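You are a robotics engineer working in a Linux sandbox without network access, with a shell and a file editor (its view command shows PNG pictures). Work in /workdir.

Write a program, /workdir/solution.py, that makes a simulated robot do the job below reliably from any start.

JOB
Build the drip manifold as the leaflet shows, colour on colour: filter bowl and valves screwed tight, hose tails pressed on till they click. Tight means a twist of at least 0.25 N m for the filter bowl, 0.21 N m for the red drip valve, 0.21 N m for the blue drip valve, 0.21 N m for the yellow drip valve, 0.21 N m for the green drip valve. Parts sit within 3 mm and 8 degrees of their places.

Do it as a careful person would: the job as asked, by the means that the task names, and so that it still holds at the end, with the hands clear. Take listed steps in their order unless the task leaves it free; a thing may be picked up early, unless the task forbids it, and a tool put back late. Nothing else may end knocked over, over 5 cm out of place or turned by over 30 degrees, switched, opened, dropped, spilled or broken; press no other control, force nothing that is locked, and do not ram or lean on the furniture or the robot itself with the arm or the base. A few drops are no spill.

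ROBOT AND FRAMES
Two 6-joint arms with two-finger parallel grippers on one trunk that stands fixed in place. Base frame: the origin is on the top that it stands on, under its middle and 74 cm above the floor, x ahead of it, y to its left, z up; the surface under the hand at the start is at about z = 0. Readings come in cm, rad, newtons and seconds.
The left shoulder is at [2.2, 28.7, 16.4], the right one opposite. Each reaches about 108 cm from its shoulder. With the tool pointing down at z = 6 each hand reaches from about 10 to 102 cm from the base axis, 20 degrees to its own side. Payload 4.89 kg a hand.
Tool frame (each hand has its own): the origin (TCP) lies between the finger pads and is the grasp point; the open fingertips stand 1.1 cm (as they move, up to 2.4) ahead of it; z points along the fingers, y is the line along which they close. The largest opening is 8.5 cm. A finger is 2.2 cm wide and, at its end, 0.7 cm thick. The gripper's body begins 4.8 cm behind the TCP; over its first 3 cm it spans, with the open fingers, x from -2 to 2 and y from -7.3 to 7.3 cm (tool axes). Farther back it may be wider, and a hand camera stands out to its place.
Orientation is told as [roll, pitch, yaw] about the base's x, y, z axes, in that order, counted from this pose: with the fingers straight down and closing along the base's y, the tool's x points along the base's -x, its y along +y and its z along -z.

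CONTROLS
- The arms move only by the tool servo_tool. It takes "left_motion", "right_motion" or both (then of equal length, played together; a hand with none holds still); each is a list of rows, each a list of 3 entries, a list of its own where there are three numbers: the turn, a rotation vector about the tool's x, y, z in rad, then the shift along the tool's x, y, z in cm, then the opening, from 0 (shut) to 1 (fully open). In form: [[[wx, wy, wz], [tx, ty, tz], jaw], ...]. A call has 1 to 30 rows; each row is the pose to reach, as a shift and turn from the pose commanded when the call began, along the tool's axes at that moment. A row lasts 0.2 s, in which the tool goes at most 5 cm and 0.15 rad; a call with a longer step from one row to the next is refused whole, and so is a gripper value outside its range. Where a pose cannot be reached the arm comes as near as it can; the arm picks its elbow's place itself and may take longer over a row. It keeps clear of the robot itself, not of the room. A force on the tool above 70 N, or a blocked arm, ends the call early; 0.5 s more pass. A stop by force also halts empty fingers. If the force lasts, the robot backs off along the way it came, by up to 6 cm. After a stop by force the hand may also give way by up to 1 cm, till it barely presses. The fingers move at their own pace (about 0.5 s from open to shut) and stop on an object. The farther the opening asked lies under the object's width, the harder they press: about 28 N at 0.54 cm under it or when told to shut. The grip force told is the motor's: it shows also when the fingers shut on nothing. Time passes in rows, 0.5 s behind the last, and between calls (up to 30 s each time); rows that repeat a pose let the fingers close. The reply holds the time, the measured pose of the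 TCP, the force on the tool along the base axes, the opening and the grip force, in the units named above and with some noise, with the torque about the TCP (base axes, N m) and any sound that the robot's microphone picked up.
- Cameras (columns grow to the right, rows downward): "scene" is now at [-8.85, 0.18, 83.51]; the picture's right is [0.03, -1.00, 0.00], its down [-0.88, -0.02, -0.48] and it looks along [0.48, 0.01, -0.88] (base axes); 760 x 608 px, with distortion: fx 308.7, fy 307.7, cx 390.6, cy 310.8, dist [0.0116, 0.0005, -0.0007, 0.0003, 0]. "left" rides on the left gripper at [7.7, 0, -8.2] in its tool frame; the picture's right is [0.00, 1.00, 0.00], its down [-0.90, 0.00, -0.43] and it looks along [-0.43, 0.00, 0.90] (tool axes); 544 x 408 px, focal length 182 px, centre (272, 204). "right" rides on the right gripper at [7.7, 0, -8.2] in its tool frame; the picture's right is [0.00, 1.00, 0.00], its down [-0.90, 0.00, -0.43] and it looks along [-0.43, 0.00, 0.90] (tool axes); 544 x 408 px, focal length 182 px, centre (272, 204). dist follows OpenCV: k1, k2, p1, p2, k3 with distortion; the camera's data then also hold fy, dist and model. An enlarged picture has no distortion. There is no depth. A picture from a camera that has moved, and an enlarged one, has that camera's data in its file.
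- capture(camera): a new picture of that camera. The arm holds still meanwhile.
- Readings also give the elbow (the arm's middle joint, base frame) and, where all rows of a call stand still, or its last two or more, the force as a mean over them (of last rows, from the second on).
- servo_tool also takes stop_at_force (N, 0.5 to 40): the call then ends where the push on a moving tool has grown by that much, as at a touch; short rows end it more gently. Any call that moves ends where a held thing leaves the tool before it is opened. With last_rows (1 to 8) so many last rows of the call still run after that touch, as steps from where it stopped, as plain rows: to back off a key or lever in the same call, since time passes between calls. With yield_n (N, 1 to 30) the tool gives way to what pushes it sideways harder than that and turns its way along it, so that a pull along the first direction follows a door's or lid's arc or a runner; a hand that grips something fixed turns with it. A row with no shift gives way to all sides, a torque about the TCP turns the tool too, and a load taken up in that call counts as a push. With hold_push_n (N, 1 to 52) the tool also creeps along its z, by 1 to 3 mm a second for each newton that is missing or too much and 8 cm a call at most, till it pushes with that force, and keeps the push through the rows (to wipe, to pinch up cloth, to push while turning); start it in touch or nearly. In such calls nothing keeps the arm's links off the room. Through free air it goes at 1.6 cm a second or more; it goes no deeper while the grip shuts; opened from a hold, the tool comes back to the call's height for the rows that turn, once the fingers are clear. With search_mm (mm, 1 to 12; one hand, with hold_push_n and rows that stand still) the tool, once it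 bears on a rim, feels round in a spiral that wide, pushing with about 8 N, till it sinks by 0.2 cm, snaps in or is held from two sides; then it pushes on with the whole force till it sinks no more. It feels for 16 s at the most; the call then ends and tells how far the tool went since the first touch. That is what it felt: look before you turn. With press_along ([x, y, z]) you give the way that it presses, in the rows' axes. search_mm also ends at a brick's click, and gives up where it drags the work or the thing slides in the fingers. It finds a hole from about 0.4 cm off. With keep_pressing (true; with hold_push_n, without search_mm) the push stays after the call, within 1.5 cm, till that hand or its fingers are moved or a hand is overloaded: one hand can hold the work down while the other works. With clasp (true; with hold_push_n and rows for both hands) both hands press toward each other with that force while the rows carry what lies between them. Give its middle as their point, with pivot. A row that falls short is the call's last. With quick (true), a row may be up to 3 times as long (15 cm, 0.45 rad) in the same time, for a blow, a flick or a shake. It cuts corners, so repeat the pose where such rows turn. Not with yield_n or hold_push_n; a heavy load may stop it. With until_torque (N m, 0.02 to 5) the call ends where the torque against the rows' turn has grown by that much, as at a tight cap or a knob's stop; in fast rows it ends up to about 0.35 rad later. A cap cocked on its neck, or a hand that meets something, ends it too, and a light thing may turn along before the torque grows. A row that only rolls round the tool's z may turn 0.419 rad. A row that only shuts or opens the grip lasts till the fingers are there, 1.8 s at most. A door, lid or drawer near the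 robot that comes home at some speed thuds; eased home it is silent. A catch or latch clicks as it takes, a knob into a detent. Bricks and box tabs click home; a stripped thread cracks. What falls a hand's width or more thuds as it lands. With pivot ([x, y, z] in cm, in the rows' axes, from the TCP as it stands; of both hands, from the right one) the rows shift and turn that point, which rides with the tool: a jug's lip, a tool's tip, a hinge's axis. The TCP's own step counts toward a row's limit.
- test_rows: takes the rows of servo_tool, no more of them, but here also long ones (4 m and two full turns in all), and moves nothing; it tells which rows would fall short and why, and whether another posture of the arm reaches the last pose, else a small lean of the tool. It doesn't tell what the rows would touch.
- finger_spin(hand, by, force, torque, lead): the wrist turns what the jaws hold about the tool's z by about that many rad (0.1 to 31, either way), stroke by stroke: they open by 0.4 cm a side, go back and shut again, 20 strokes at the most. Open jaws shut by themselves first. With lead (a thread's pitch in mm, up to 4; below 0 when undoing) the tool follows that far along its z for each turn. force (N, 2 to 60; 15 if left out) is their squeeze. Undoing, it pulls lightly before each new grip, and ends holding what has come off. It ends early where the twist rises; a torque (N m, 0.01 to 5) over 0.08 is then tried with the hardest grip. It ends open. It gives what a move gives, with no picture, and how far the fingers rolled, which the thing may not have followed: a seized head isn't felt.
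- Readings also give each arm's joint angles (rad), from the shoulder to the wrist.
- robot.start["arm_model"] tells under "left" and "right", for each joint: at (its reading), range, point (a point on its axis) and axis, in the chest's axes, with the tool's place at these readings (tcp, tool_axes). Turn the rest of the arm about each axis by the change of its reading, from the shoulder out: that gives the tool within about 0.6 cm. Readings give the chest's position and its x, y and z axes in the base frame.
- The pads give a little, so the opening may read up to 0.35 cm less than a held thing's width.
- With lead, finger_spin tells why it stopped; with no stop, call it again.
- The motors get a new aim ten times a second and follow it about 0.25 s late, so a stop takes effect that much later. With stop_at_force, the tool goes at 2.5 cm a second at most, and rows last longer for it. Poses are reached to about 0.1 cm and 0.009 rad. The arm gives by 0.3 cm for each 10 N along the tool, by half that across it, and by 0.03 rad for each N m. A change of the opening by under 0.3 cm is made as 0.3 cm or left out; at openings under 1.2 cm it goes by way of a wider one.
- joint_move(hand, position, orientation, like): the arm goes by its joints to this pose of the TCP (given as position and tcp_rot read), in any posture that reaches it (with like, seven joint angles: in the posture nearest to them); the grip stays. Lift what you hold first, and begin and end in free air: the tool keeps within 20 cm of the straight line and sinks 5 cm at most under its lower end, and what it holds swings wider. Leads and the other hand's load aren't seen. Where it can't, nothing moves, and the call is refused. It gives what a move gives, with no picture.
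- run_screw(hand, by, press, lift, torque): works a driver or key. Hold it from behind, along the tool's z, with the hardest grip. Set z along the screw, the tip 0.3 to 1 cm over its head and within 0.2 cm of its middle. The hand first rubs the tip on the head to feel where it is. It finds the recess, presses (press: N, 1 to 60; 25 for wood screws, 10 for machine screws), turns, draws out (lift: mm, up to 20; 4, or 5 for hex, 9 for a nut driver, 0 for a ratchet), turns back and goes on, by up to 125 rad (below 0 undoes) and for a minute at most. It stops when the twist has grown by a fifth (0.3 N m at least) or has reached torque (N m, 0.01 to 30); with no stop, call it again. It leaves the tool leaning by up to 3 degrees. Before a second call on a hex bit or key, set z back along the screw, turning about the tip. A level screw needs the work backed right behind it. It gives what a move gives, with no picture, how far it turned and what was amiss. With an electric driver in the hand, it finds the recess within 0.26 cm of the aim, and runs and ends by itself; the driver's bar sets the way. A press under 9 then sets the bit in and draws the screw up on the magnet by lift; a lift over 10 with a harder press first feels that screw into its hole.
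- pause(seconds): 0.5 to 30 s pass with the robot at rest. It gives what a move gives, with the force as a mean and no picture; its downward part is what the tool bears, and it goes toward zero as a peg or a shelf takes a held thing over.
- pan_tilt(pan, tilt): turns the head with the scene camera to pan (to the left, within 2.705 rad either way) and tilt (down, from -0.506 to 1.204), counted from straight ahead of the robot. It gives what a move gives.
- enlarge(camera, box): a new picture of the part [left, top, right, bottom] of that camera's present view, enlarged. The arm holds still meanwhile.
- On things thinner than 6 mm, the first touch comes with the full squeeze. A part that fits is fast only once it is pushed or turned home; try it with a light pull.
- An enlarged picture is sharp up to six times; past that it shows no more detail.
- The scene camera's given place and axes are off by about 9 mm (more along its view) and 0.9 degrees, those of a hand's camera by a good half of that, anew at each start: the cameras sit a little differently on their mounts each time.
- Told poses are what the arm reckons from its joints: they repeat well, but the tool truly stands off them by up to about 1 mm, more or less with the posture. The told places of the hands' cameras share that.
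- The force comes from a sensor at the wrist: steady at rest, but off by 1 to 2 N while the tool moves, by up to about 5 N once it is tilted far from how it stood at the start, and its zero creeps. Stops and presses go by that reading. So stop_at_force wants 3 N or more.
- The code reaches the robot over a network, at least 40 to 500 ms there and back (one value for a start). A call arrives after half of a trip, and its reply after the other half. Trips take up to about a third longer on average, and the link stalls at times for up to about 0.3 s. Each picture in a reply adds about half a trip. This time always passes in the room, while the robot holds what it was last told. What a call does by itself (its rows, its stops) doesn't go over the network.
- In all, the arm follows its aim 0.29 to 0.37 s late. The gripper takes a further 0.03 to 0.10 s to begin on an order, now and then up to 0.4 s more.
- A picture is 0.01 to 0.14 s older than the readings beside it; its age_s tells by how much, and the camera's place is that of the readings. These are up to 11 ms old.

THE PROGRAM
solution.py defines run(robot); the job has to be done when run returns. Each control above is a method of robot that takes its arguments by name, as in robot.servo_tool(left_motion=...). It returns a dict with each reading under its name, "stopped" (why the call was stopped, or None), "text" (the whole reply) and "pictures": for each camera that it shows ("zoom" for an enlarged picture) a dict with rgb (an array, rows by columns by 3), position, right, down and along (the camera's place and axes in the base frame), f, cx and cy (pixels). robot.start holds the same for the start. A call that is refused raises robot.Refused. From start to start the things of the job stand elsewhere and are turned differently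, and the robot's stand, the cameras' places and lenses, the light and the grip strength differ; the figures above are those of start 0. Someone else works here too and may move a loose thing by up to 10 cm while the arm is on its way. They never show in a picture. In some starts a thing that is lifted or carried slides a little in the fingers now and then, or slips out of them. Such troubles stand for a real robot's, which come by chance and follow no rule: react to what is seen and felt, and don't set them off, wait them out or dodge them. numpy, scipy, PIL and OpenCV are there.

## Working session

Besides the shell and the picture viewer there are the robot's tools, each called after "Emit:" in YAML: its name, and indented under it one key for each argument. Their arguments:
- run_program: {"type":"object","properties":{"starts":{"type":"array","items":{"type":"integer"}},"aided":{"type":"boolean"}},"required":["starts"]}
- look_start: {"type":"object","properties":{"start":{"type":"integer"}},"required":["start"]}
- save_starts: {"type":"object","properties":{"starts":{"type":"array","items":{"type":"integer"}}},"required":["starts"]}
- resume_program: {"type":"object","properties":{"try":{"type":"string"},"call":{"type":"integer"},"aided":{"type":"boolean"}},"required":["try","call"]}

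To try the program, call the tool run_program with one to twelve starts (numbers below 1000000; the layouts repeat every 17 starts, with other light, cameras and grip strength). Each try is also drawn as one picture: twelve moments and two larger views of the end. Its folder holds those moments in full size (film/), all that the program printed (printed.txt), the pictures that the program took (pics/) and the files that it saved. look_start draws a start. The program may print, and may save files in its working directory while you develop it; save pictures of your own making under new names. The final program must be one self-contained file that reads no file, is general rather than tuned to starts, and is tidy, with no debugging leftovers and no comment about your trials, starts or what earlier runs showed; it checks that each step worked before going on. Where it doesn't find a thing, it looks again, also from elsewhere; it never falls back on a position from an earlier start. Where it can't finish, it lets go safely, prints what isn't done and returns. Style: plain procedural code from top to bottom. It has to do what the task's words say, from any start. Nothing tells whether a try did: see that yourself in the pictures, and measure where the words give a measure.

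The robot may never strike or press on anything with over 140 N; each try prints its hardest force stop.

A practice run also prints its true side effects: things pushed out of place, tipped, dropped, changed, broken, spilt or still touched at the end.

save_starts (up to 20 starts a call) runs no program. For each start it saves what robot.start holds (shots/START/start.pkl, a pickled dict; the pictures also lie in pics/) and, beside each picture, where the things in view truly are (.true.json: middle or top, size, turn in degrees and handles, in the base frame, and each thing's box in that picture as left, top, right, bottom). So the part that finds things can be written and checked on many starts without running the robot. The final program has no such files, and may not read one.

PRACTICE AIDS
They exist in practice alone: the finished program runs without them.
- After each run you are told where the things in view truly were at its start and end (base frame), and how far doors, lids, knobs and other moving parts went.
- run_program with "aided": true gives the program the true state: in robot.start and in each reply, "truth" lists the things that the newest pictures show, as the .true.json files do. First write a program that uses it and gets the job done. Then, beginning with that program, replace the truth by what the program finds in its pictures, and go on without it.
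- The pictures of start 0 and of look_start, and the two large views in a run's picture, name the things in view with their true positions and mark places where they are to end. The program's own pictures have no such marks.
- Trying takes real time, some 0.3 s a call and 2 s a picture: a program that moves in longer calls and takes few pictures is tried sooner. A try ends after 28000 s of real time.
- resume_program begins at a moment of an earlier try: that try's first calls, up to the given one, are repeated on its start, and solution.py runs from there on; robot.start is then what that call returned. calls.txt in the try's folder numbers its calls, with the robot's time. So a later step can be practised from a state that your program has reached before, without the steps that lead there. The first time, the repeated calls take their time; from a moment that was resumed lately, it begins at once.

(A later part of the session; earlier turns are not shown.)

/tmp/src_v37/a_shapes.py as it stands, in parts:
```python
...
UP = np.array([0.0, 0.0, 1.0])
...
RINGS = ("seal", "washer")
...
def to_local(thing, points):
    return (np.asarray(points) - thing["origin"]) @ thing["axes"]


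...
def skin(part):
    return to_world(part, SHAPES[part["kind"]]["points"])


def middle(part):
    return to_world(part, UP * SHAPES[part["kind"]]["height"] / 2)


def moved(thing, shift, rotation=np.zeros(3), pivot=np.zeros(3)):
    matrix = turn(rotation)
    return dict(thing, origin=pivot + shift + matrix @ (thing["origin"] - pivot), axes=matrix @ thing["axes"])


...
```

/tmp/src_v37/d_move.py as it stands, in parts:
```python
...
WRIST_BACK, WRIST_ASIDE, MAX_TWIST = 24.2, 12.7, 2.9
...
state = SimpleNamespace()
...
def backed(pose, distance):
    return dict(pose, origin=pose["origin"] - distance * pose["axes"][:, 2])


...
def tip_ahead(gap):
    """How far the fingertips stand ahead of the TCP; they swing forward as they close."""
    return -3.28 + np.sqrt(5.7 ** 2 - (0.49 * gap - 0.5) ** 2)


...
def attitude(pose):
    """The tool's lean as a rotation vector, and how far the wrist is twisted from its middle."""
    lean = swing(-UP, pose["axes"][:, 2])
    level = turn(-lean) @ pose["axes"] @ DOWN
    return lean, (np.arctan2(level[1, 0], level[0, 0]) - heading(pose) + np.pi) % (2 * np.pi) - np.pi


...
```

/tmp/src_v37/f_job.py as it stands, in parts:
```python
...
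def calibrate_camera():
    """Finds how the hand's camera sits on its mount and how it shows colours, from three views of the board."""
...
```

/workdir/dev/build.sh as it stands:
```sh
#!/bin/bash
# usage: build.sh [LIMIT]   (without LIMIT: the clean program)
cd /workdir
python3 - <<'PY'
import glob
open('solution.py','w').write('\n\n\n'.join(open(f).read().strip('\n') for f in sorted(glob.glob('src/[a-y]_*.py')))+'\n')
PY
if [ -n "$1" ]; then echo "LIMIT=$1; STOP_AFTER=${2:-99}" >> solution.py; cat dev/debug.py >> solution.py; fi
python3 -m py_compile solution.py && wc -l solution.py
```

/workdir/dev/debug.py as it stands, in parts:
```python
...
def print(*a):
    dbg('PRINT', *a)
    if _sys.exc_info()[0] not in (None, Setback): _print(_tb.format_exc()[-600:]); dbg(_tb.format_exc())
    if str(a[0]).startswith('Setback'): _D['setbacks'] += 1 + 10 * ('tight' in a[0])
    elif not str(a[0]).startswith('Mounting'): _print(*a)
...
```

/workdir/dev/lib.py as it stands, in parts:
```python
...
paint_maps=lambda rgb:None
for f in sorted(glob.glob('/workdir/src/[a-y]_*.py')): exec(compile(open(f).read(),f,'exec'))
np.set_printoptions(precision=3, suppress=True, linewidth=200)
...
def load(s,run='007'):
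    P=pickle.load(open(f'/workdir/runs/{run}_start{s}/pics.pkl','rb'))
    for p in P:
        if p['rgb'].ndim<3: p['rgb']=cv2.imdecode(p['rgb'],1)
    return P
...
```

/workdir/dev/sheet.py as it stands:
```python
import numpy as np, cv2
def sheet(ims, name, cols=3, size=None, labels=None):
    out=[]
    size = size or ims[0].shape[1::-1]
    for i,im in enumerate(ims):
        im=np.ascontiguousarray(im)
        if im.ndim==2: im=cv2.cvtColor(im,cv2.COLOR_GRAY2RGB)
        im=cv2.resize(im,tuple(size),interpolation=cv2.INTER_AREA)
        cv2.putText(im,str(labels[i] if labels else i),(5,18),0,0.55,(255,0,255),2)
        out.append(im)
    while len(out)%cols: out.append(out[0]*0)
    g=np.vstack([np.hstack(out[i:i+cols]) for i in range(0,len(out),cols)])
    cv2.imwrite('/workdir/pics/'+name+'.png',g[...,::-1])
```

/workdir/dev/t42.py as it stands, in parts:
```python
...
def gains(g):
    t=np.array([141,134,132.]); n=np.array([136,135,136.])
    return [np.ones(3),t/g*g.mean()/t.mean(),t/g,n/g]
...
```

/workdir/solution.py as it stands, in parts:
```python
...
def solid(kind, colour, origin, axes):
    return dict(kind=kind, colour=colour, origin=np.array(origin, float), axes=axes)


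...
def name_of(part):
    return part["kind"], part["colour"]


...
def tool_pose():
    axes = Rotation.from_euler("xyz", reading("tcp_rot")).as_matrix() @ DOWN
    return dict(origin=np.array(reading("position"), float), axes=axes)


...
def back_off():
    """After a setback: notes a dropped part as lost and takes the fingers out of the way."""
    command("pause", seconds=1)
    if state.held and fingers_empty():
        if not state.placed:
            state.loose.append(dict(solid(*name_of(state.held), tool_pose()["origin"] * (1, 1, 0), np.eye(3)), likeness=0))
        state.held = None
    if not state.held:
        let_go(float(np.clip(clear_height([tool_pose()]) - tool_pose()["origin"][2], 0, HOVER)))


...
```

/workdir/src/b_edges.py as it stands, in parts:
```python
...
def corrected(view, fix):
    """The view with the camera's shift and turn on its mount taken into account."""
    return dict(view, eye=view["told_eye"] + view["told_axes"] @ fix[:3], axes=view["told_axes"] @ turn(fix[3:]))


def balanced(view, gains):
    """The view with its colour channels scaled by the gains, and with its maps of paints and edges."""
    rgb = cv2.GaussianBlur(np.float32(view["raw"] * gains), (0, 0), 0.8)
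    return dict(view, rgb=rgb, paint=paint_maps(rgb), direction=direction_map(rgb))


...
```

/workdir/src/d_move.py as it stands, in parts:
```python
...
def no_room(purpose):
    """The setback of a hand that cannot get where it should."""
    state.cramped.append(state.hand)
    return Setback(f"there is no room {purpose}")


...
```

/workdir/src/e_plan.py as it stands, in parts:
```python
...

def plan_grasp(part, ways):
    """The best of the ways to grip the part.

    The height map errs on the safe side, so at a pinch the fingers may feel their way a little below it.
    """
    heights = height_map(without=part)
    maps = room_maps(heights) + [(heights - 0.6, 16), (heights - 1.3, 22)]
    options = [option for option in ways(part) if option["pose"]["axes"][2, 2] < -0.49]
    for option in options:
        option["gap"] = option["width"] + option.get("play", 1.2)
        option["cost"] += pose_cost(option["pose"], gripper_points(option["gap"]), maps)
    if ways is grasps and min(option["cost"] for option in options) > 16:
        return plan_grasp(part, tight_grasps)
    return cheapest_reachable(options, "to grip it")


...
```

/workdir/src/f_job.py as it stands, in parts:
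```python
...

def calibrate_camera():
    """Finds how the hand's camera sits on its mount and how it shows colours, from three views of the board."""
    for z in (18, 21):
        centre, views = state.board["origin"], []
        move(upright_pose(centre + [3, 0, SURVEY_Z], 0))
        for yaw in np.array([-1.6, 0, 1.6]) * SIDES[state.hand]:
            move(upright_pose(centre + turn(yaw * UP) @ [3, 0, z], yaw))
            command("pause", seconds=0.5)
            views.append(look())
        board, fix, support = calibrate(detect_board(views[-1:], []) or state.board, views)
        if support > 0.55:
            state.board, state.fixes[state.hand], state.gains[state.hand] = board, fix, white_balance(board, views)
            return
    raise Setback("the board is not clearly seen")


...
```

```bash
cd /workdir; python3 - <<'E'
import sys; sys.path.insert(0,'dev'); from ed import *
sub('e','''def plan_grasp(part, ways):''','''def fits_between(part, grasp):
    """Whether the fingers can close to the grasp's width without meeting a thicker piece of the part."""
    x, y, z = to_local(grasp["pose"], skin(part)).T
    in_the_way = (np.abs(x) < 1.15) & (z < tip_ahead(grasp["width"]) + 0.05) & (2 * np.abs(y) > grasp["width"] + 0.45)
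    return part["kind"] in RINGS or not in_the_way.any()


def plan_grasp(part, ways):''')
sub('e','''if option["pose"]["axes"][2, 2] < -0.49]''','''if option["pose"]["axes"][2, 2] < -0.49 and fits_between(part, option)]''')
sub('d','''    """The setback of a hand that cannot get where it should."""
    state.cramped.append(state.hand)
''','''    """The setback of a hand that cannot get where it should; places that it shunned get another chance."""
    state.cramped, state.bumps = [*state.cramped, state.hand], []
''')
sub('f','''        calibrate_camera()
    views = [balanced(corrected(view, state.fixes[hand]), state.gains[hand]) for hand in views for view in views[hand]]
''','''        calibrate_camera()
        for view in views[hand]:
            view.update(balanced(corrected(view, state.fixes[hand]), state.gains[hand]))
    views = sum(views.values(), [])
''')
E
cat > dev/t51.py <<'E'
from lib import *
import lib
S=pickle.load(open('s312.pkl','rb'))
def cr(options,purpose):
    o=sorted([x for x in options if x['cost']<np.inf],key=lambda x:x['cost']); return o
lib.cheapest_reachable=cr
def show(o,part,n): 
    print(len(o))
    for g in o[:n]: print('  ',round(g['cost'],1),g['width'],round(g['depth'],2),g['gap'],g['pose']['origin'],g['pose']['axes'][:,2],round(attitude(g['pose'])[1],2),'wrist',np.linalg.norm(backed(g['pose'],WRIST_BACK+9)['origin'][:2]-state.bases['right']).round(1))
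for s in S:
    vars(state).update(pickle.loads(s)); part=state.loose[0]; show(plan_grasp(part,grasps),part,12)
vars(state).update(pickle.loads(S[0])); p0=dict(state.loose[0]); rng=np.random.default_rng(0)
for k in range(24):
    d=np.r_[rng.normal(0,1 ,1),rng.normal(0,0.4,1),rng.normal(0,0.06)]; a=rng.normal(0,0.2)
    part=state.loose[0]=moved(p0,d,a*UP,middle(p0)); o=plan_grasp(part,grasps); print(d,round(a,2),len(o),[round(float(g['cost']),1) for g in o[:3]])
E
cd dev; python3 t51.py; cat stress.py | head -50
```

```text
47
   13.2 1.6 -0.2 2.2 [ 61.705 -13.995   2.927] [-0.41   0.555 -0.724] -0.58 wrist 70.0
   14.2 1.6 -0.11 2.2 [ 61.358 -13.792   3.115] [-0.286  0.493 -0.822] -0.64 wrist 65.9
   15.4 1.6 0.03 2.2 [ 60.443 -13.899   3.075] [ 0.278  0.411 -0.868] -0.8 wrist 47.5
   15.6 1.6 0.03 2.2 [ 60.443 -13.899   3.075] [ 0.278  0.411 -0.868] 2.34 wrist 47.5
   16.6 1.6 -0.2 2.2 [ 61.286 -13.803   3.311] [-0.41   0.555 -0.724] -0.59 wrist 69.6
   20.2 1.6 -0.02 2.2 [ 61.467 -13.843   3.014] [-0.146  0.412 -0.9  ] -0.7 wrist 62.0
   27.7 2.7 -0.2 3.3000000000000003 [ 60.186 -13.546   2.891] [-0.283  0.714 -0.641] -0.47 wrist 63.8
   28.1 2.7 -0.25 3.3000000000000003 [ 60.46  -13.646   2.714] [-0.381  0.736 -0.559] -0.42 wrist 67.2
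   28.3 1.6 -0.11 2.2 [ 61.006 -14.231   2.885] [-0.147  0.667 -0.731] -0.53 wrist 60.2
   28.4 1.6 0.3 2.2 [ 60.517 -13.79    2.844] [ 0.278  0.411 -0.868] -0.8 wrist 47.6
   28.5 1.6 0.3 2.2 [ 60.735 -13.909   2.758] [ 0.182  0.483 -0.856] -0.73 wrist 50.2
   28.5 2.7 -0.02 3.3000000000000003 [ 59.956 -13.409   2.965] [ 0.002  0.596 -0.803] -0.62 wrist 54.6
27
   21.4 1.6 -0.2 2.2 [ 61.006 -13.381   3.244] [-0.459  0.527 -0.715] -0.53 wrist 71.1
   28.3 1.6 -0.11 2.2 [ 60.754 -13.826   2.818] [-0.206  0.659 -0.724] -0.46 wrist 61.9
   28.5 1.6 0.3 2.2 [ 60.458 -13.524   2.696] [ 0.135  0.502 -0.854] -0.65 wrist 51.4
   28.6 1.6 -0.2 2.2 [ 61.433 -13.538   2.854] [-0.459  0.527 -0.715] -0.53 wrist 71.5
   28.6 1.6 0.3 2.2 [ 60.458 -13.524   2.696] [ 0.135  0.502 -0.854] 2.49 wrist 51.4
   28.8 1.6 -0.2 2.2 [ 61.132 -13.974   2.637] [-0.344  0.695 -0.632] -0.4 wrist 66.7
   29.1 1.6 0.1 2.2 [ 60.431 -13.624   2.868] [ 0.135  0.502 -0.854] -0.65 wrist 51.3
   29.2 1.6 0.1 2.2 [ 60.431 -13.624   2.868] [ 0.135  0.502 -0.854] 2.49 wrist 51.3
   29.6 1.6 -0.02 2.2 [ 60.878 -13.85    2.724] [-0.053  0.6   -0.798] -0.54 wrist 57.3
   29.8 1.6 -0.02 2.2 [ 60.878 -13.85    2.724] [-0.053  0.6   -0.798] 2.6 wrist 57.3
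   29.8 1.6 -0.11 2.2 [ 61.542 -13.571   2.735] [-0.332  0.475 -0.815] -0.57 wrist 67.8
   30.6 1.6 -0.2 2.2 [ 60.66  -13.882   2.996] [-0.344  0.695 -0.632] -0.4 wrist 66.3
[ 0.126 -0.053  0.038] 0.02 49 [14.2, 14.8, 15.4]
[-0.536  0.145  0.078] 0.19 24 [28.3, 28.8, 29.0]
[-0.704 -0.506 -0.037] 0.01 12 [12.6, 18.9, 27.3]
[-2.325 -0.088 -0.075] -0.15 9 [14.7, 15.1, 27.3]
[-0.544 -0.127  0.025] 0.21 33 [20.2, 20.4, 27.7]
[-0.129  0.547 -0.04 ] 0.07 14 [28.3, 28.8, 29.2]
[ 0.903  0.038 -0.045] -0.18 15 [12.6, 27.2, 27.3]
[-0.458  0.088 -0.061] -0.04 8 [14.2, 27.3, 28.3]
[-0.159  0.216  0.013] 0.07 33 [14.8, 20.2, 20.4]
[-0.654 -0.052  0.047] 0.3 26 [28.3, 28.8, 29.0]
[-1.259  0.606  0.081] 0.16 15 [28.3, 28.8, 29.1]
[ 0.264 -0.126  0.087] 0.39 20 [28.3, 28.9, 29.5]
[1.802 0.526 0.021] -0.24 10 [14.2, 27.3, 28.3]
[-0.004  0.263 -0.077] 0.08 21 [21.4, 28.3, 28.4]
[ 0.43   0.278 -0.071] -0.13 9 [14.2, 27.3, 28.3]
[-0.436 -0.468  0.104] -0.1 19 [12.6, 14.7, 18.9]
[ 0.329 -0.103  0.095] 0.26 32 [28.3, 28.4, 28.7]
[ 0.633 -0.881  0.003] 0.14 14 [14.2, 25.7, 25.9]
[ 1.004 -0.247  0.109] -0.26 33 [12.0, 13.7, 14.1]
[-0.662  0.374  0.003] 0.4 5 [34.6, 35.0, 35.5]
[ 0.189 -0.253 -0.023] -0.22 23 [12.6, 12.7, 14.7]
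[-1.278  0.252  0.035] 0.26 16 [28.3, 28.8, 29.6]
[-0.755  0.676 -0.017] 0.31 2 [34.6, 36.0]
[-0.433 -0.294  0.015] 0.21 38 [15.4, 15.6, 27.2]
_servo = servo
def servo(rows, **options):
    if state.held and _D.get('drop') and _sys._getframe(2).f_code.co_name == 'travel':
        _D['drop'] = False
        k = int(_D['rng'].integers(0, len(rows))); gap = reading('finger_gap') + 0.6
        rows = rows[:k] + [[r[0], r[1], gap / 8.5] for r in (rows + rows[-1:] * 3)[k:k + 3]]
        command('servo_tool', **{f'{state.hand}_motion': rows}); dbg('DROPPED at', tool_pose()['origin'], 'row', k)
        return _servo(still_rows(1, 0))
    return _servo(rows, **options)
def _run(robot):
    begin(robot); _D['rng'] = np.random.default_rng(int(abs(robot.start['left_position'][0]) * 1000) + SEED)
    for hand in SIDES: use(hand)
    if not any(attempt(get_bearings, places, 1) for places in SURVEYS * 2): _print('no bearings'); return
    failed = []; out = []
    for step in steps():
        if any(f[2][:2] == step[2][:2] and f[0] == 'valve' for f in failed): continue
        print(f"Mounting the {step[1]} {step[0]}.")
        state.tried, state.bumps, state.cramped, state.placed = [], [], [], False
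        _D['drop'] = d = _D['rng'].random() < PDROP * (0.3 if step[0] in RINGS else 1); _D['setbacks'] = 0
        ok = attempt(mount, step, 5); out.append(f"{step[1][0]}{step[0][:2]}{'D' * d}{_D['setbacks']}{'' if ok else '-FAIL'}"); _D['out'] = out
        if not ok:
            failed.append(step); _D['drop'] = False; attempt(withdraw, None, 2)
            same = [p for p in state.loose if name_of(p) == step[:2]]
            if same and not state.placed:
                worst = _D.get('located') if any(p is _D.get('located') for p in same) and all(p['likeness'] for p in same) else min(same, key=lambda p: p['likeness'])
                state.loose = [p for p in state.loose if p is not worst]
_wrap('locate', lambda r, *a: _D.update(located=r))
_run2 = run
def run(robot):
    _run2(robot); _print(*_D.get('out', []))
```

```bash
cd /workdir/dev; mkdir -p /tmp/o37; sed 's#/workdir/src/#/tmp/src_v37/#' lib.py > /tmp/o37/lib.py; sed 's#s312.pkl#s312old.pkl#' t50.py > /tmp/o37/t50.py; cd /tmp/o37; python3 t50.py; cd /workdir; sed -n 1,75p runs/037_start312/calls.txt | awk '{printf "%s:%s:%s ", $1,$2,substr($4,1,3)}'; ls runs/037_start312/pics/*.png | head -28 | xargs -n1 basename | tr '\n' ' '
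```

```text
import 103 95
views 309 309
board 310 310
0.9430008865383401 [-0.007 -0.131  0.223  0.001  0.005  0.004] [0.948 0.978 0.963]
0.9370696303091466 [ 0.045 -0.136 -0.221 -0.009 -0.009 -0.005] [1.038 1.14  1.164]
cal 407 408
bal 523 523
leaf 523 523
{'origin': array([52.069, 11.464,  0.45 ]), 'axes': array([[ 1.   ,  0.023, -0.   ],
       [-0.023,  1.   ,  0.   ],
       [ 0.   , -0.   ,  1.   ]])}
stock 523 523
bare 541 523
[ 58.892 -11.318   1.357] [ 0.81  -0.568 -0.15 ] 0.7044681678400657
{'width': 1.6, 'depth': np.float64(-0.020453677901172834), 'slant': None, 'cost': np.float64(14.200546060130337), 'play': 0.6, 'gap': 2.2} [ 60.137 -13.721   3.189] (array([0.639, 0.001, 0.   ]), np.float64(-0.6130245221425157)) [4.327 0.    3.54 ] cam [ 53.802 -20.406  19.494]
plan 541 441
[ 58.409 -11.076   1.332] [ 0.847 -0.505 -0.164] 0.6911060957842582
{'width': 1.6, 'depth': np.float64(0.034593136886863274), 'slant': None, 'cost': np.float64(20.208248850789644), 'play': 0.6, 'gap': 2.2} [ 60.169 -13.542   3.007] (array([ 0.459, -0.245,  0.   ]), np.float64(-0.717353275315384)) [5.614 0.    1.778] cam [ 49.855 -16.656  18.324]
plan 541 441
1:1.2:ser 2:4.2:ser 3:5.3:ser 4:7.8:ser 5:10.0:ser 6:11.3:pau 7:11.5:enl 8:14.0:ser 9:15.2:pau 10:15.4:enl 11:18.1:ser 12:19.3:pau 13:19.6:enl 14:22.0:ser 15:23.2:pau 16:23.5:enl 17:26.1:ser 18:27.4:pau 19:27.6:enl 20:30.0:ser 21:31.3:pau 22:31.5:enl 23:32.7:ser 24:33.8:ser 25:36.1:ser 26:37.3:pau 27:37.6:enl 28:40.0:ser 29:41.2:pau 30:41.5:enl 31:44.1:ser 32:45.4:pau 33:45.6:enl 34:48.1:ser 35:49.3:pau 36:49.8:enl 37:52.4:ser 38:53.6:pau 39:53.9:enl 40:56.6:ser 41:57.9:pau 42:58.1:enl 43:62.2:ser 44:65.5:ser 45:66.8:pau 46:67.0:enl 47:70.4:ser 48:71.6:pau 49:71.9:enl 50:75.3:ser 51:76.6:pau 52:76.8:enl 53:79.8:ser 54:83.2:ser 55:87.4:ser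 56:90.7:ser 57:92.0:pau 58:92.2:enl 59:95.7:ser 60:97.0:pau 61:97.2:enl 62:100.7:ser 63:101.9:pau 64:102.1:enl 65:115.0:ser 66:119.1:ser 67:122.0:ser 68:123.2:pau 69:123.5:enl 70:125.9:ser 71:136.3:pau 72:136.5:enl 73:137.6:tes 74:139.9:ser 75:141.1:pau 000_left.png 000_right.png 000_scene.png 009_zoom.png 012_zoom.png 016_zoom.png 020_zoom.png 023_zoom.png 027_zoom.png 033_zoom.png 037_zoom.png 040_zoom.png 044_zoom.png 048_zoom.png 051_zoom.png 056_zoom.png 060_zoom.png 064_zoom.png 072_zoom.png 076_zoom.png 080_zoom.png 087_zoom.png 091_zoom.png 095_zoom.png 107_zoom.png 108_zoom.png 119_zoom.png 120_zoom.png 
```

```bash
cd /workdir; cp dev/t9.py /tmp/o37/t9.py; (python3 /tmp/o37/t9.py > /tmp/t9old.txt 2>&1 &); python3 dev/t9.py > /tmp/t9new.txt 2>&1; sleep 5; cut -d' ' -f1,2,4- /tmp/t9old.txt > /tmp/a; cut -d' ' -f1,2,4- /tmp/t9new.txt > /tmp/b; diff /tmp/a /tmp/b; echo ---; cut -c1-260 /tmp/t9new.txt
```

```text
---
34 0 9 rv 1.1w3.2/0.59/c4.1 ->(53,-48,t0.17) 0w3.2/0.00/c0.0 | gt -0.77w2.88/0.85/c4.7 ->(56,-30,t0.17) 0w2.88/0.00/c0.0 | bt -1.57w2.88/0.03/c5.8 ->(53,-48,t1.57) 1.1w2.88/0.47/c3.8 ->(53,-48,t0.17) 0w2.88/0.00/c0.0
35 1 9 gv 1.2w3.2/0.49/c5.3 ->(59,-24,t0.28) 0w3.2/0.00/c0.0 | yv -1.69w3.2/0.01/c5.8 ->(53,-48,t1.57) 1.1w3.2/0.47/c3.8 ->(53,-48,t0.17) 0w3.2/0.00/c0.0 | rv 1.1w3.2/0.59/c4.0 ->(53,-39,t0.17) 0w3.2/0.00/c0.0
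36 2 4 
37 3 6 gv -0.77w3.2/0.88/c4.8 ->(59,-15,t0.17) 0w3.2/0.00/c0.0 | rv 1.1w3.2/0.49/c3.9 ->(59,-24,t0.17) 0w3.2/0.00/c0.0
39 5 9 gv -0.77w3.2/0.78/c4.2 ->(59,-18,t0.17) 0w3.2/0.00/c0.0 | yv -1.69w3.2/0.00/c5.8 ->(53,-39,t1.57) 1.1w3.2/0.47/c3.8 ->(53,-39,t0.17) 0w3.2/0.00/c0.0 | gt -1.57w2.88/0.08/c5.9 ->(50,-39,t1.57) 1.1w2.88/0.47/c3.8 ->(53,-39,t0.17) 0w2.88/0.00/c0.0
40 6 9 gv Nonew1.6/0.74/c14.7 ->(62,-30,t0.17) 0w3.2/0.00/c0.0 | yv -0.77w3.2/0.94/c4.5 ->(59,-18,t0.17) 0w3.2/0.00/c0.0 | bt -1.57w2.88/0.03/c5.8 ->(50,-39,t1.57) 1.1w2.88/0.47/c3.8 ->(50,-39,t0.17) 0w2.88/0.00/c0.0
42 8 9 yv 1.69w3.2/0.02/c5.8 ->(56,-36,t1.57) 1.1w3.2/0.47/c3.6 ->(56,-36,t0.17) 0w3.2/0.00/c0.0 | gt -1.57w2.88/0.01/c5.7 ->(50,-39,t1.57) 1.1w2.88/0.47/c3.8 ->(53,-39,t0.17) 0w2.88/0.00/c0.0 | bt -0.77w2.88/0.80/c4.6 ->(62,-24,t0.17) 0w2.88/0.00/c0.0
43 9 4 
46 12 8 yv -1.69w3.2/0.00/c5.7 ->(53,-51,t1.57) 1.1w3.2/0.47/c3.8 ->(53,-51,t0.17) 0w3.2/0.00/c0.0 | bv Nonew5.8/0.12/c8.9 ->(59,-36,t1.57) 1.1w3.2/0.47/c3.7 ->(59,-36,t0.17) 0w3.2/0.00/c0.0
47 13 10 gv -0.77w3.2/0.91/c4.4 ->(59,-30,t0.17) 0w3.2/0.00/c0.0 | yv 1.1w3.2/0.54/c4.3 ->(56,-45,t0.17) 0w3.2/0.00/c0.0 | bv -1.57w3.2/0.12/c6.0 ->(59,-24,t1.57) 1.1w3.2/0.47/c3.8 ->(59,-24,t0.17) 0w3.2/0.00/c0.0 | bt -1.57w2.88/0.02/c5.7 ->(53,-48,t1.57) 1.1
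49 15 6 ws 1.1w2.76/0.40/c4.7 ->(59,45,t0.17) 0w2.76/0.00/c0.0 | bv 0.35w3.2/0.35/c2.6 | bt 1.1w2.88/0.50/c3.9 ->(56,-36,t0.17) 0w2.88/0.00/c0.0
50 16 4 rv 1.1w3.2/0.55/c4.0 ->(59,-24,t0.17) 0w3.2/0.00/c0.0
```

```bash
cd /workdir; python3 - <<'E'
import sys; sys.path.insert(0,'dev'); from ed import *
sub('f','''            state.loose.append(dict(solid(*name_of(state.held), tool_pose()["origin"] * (1, 1, 0), np.eye(3)), likeness=0))
''','''            below = tool_pose()["origin"] * (1, 1, 0)
            state.loose.append(dict(solid(*name_of(state.held), below, np.eye(3)), likeness=0))
''')
E
dev/build.sh; awk 'length>120' solution.py; cp solution.py /tmp/solution_v39.py; rm -rf /tmp/src_v39; cp -r src /tmp/src_v39
```

```text
1740 solution.py
```

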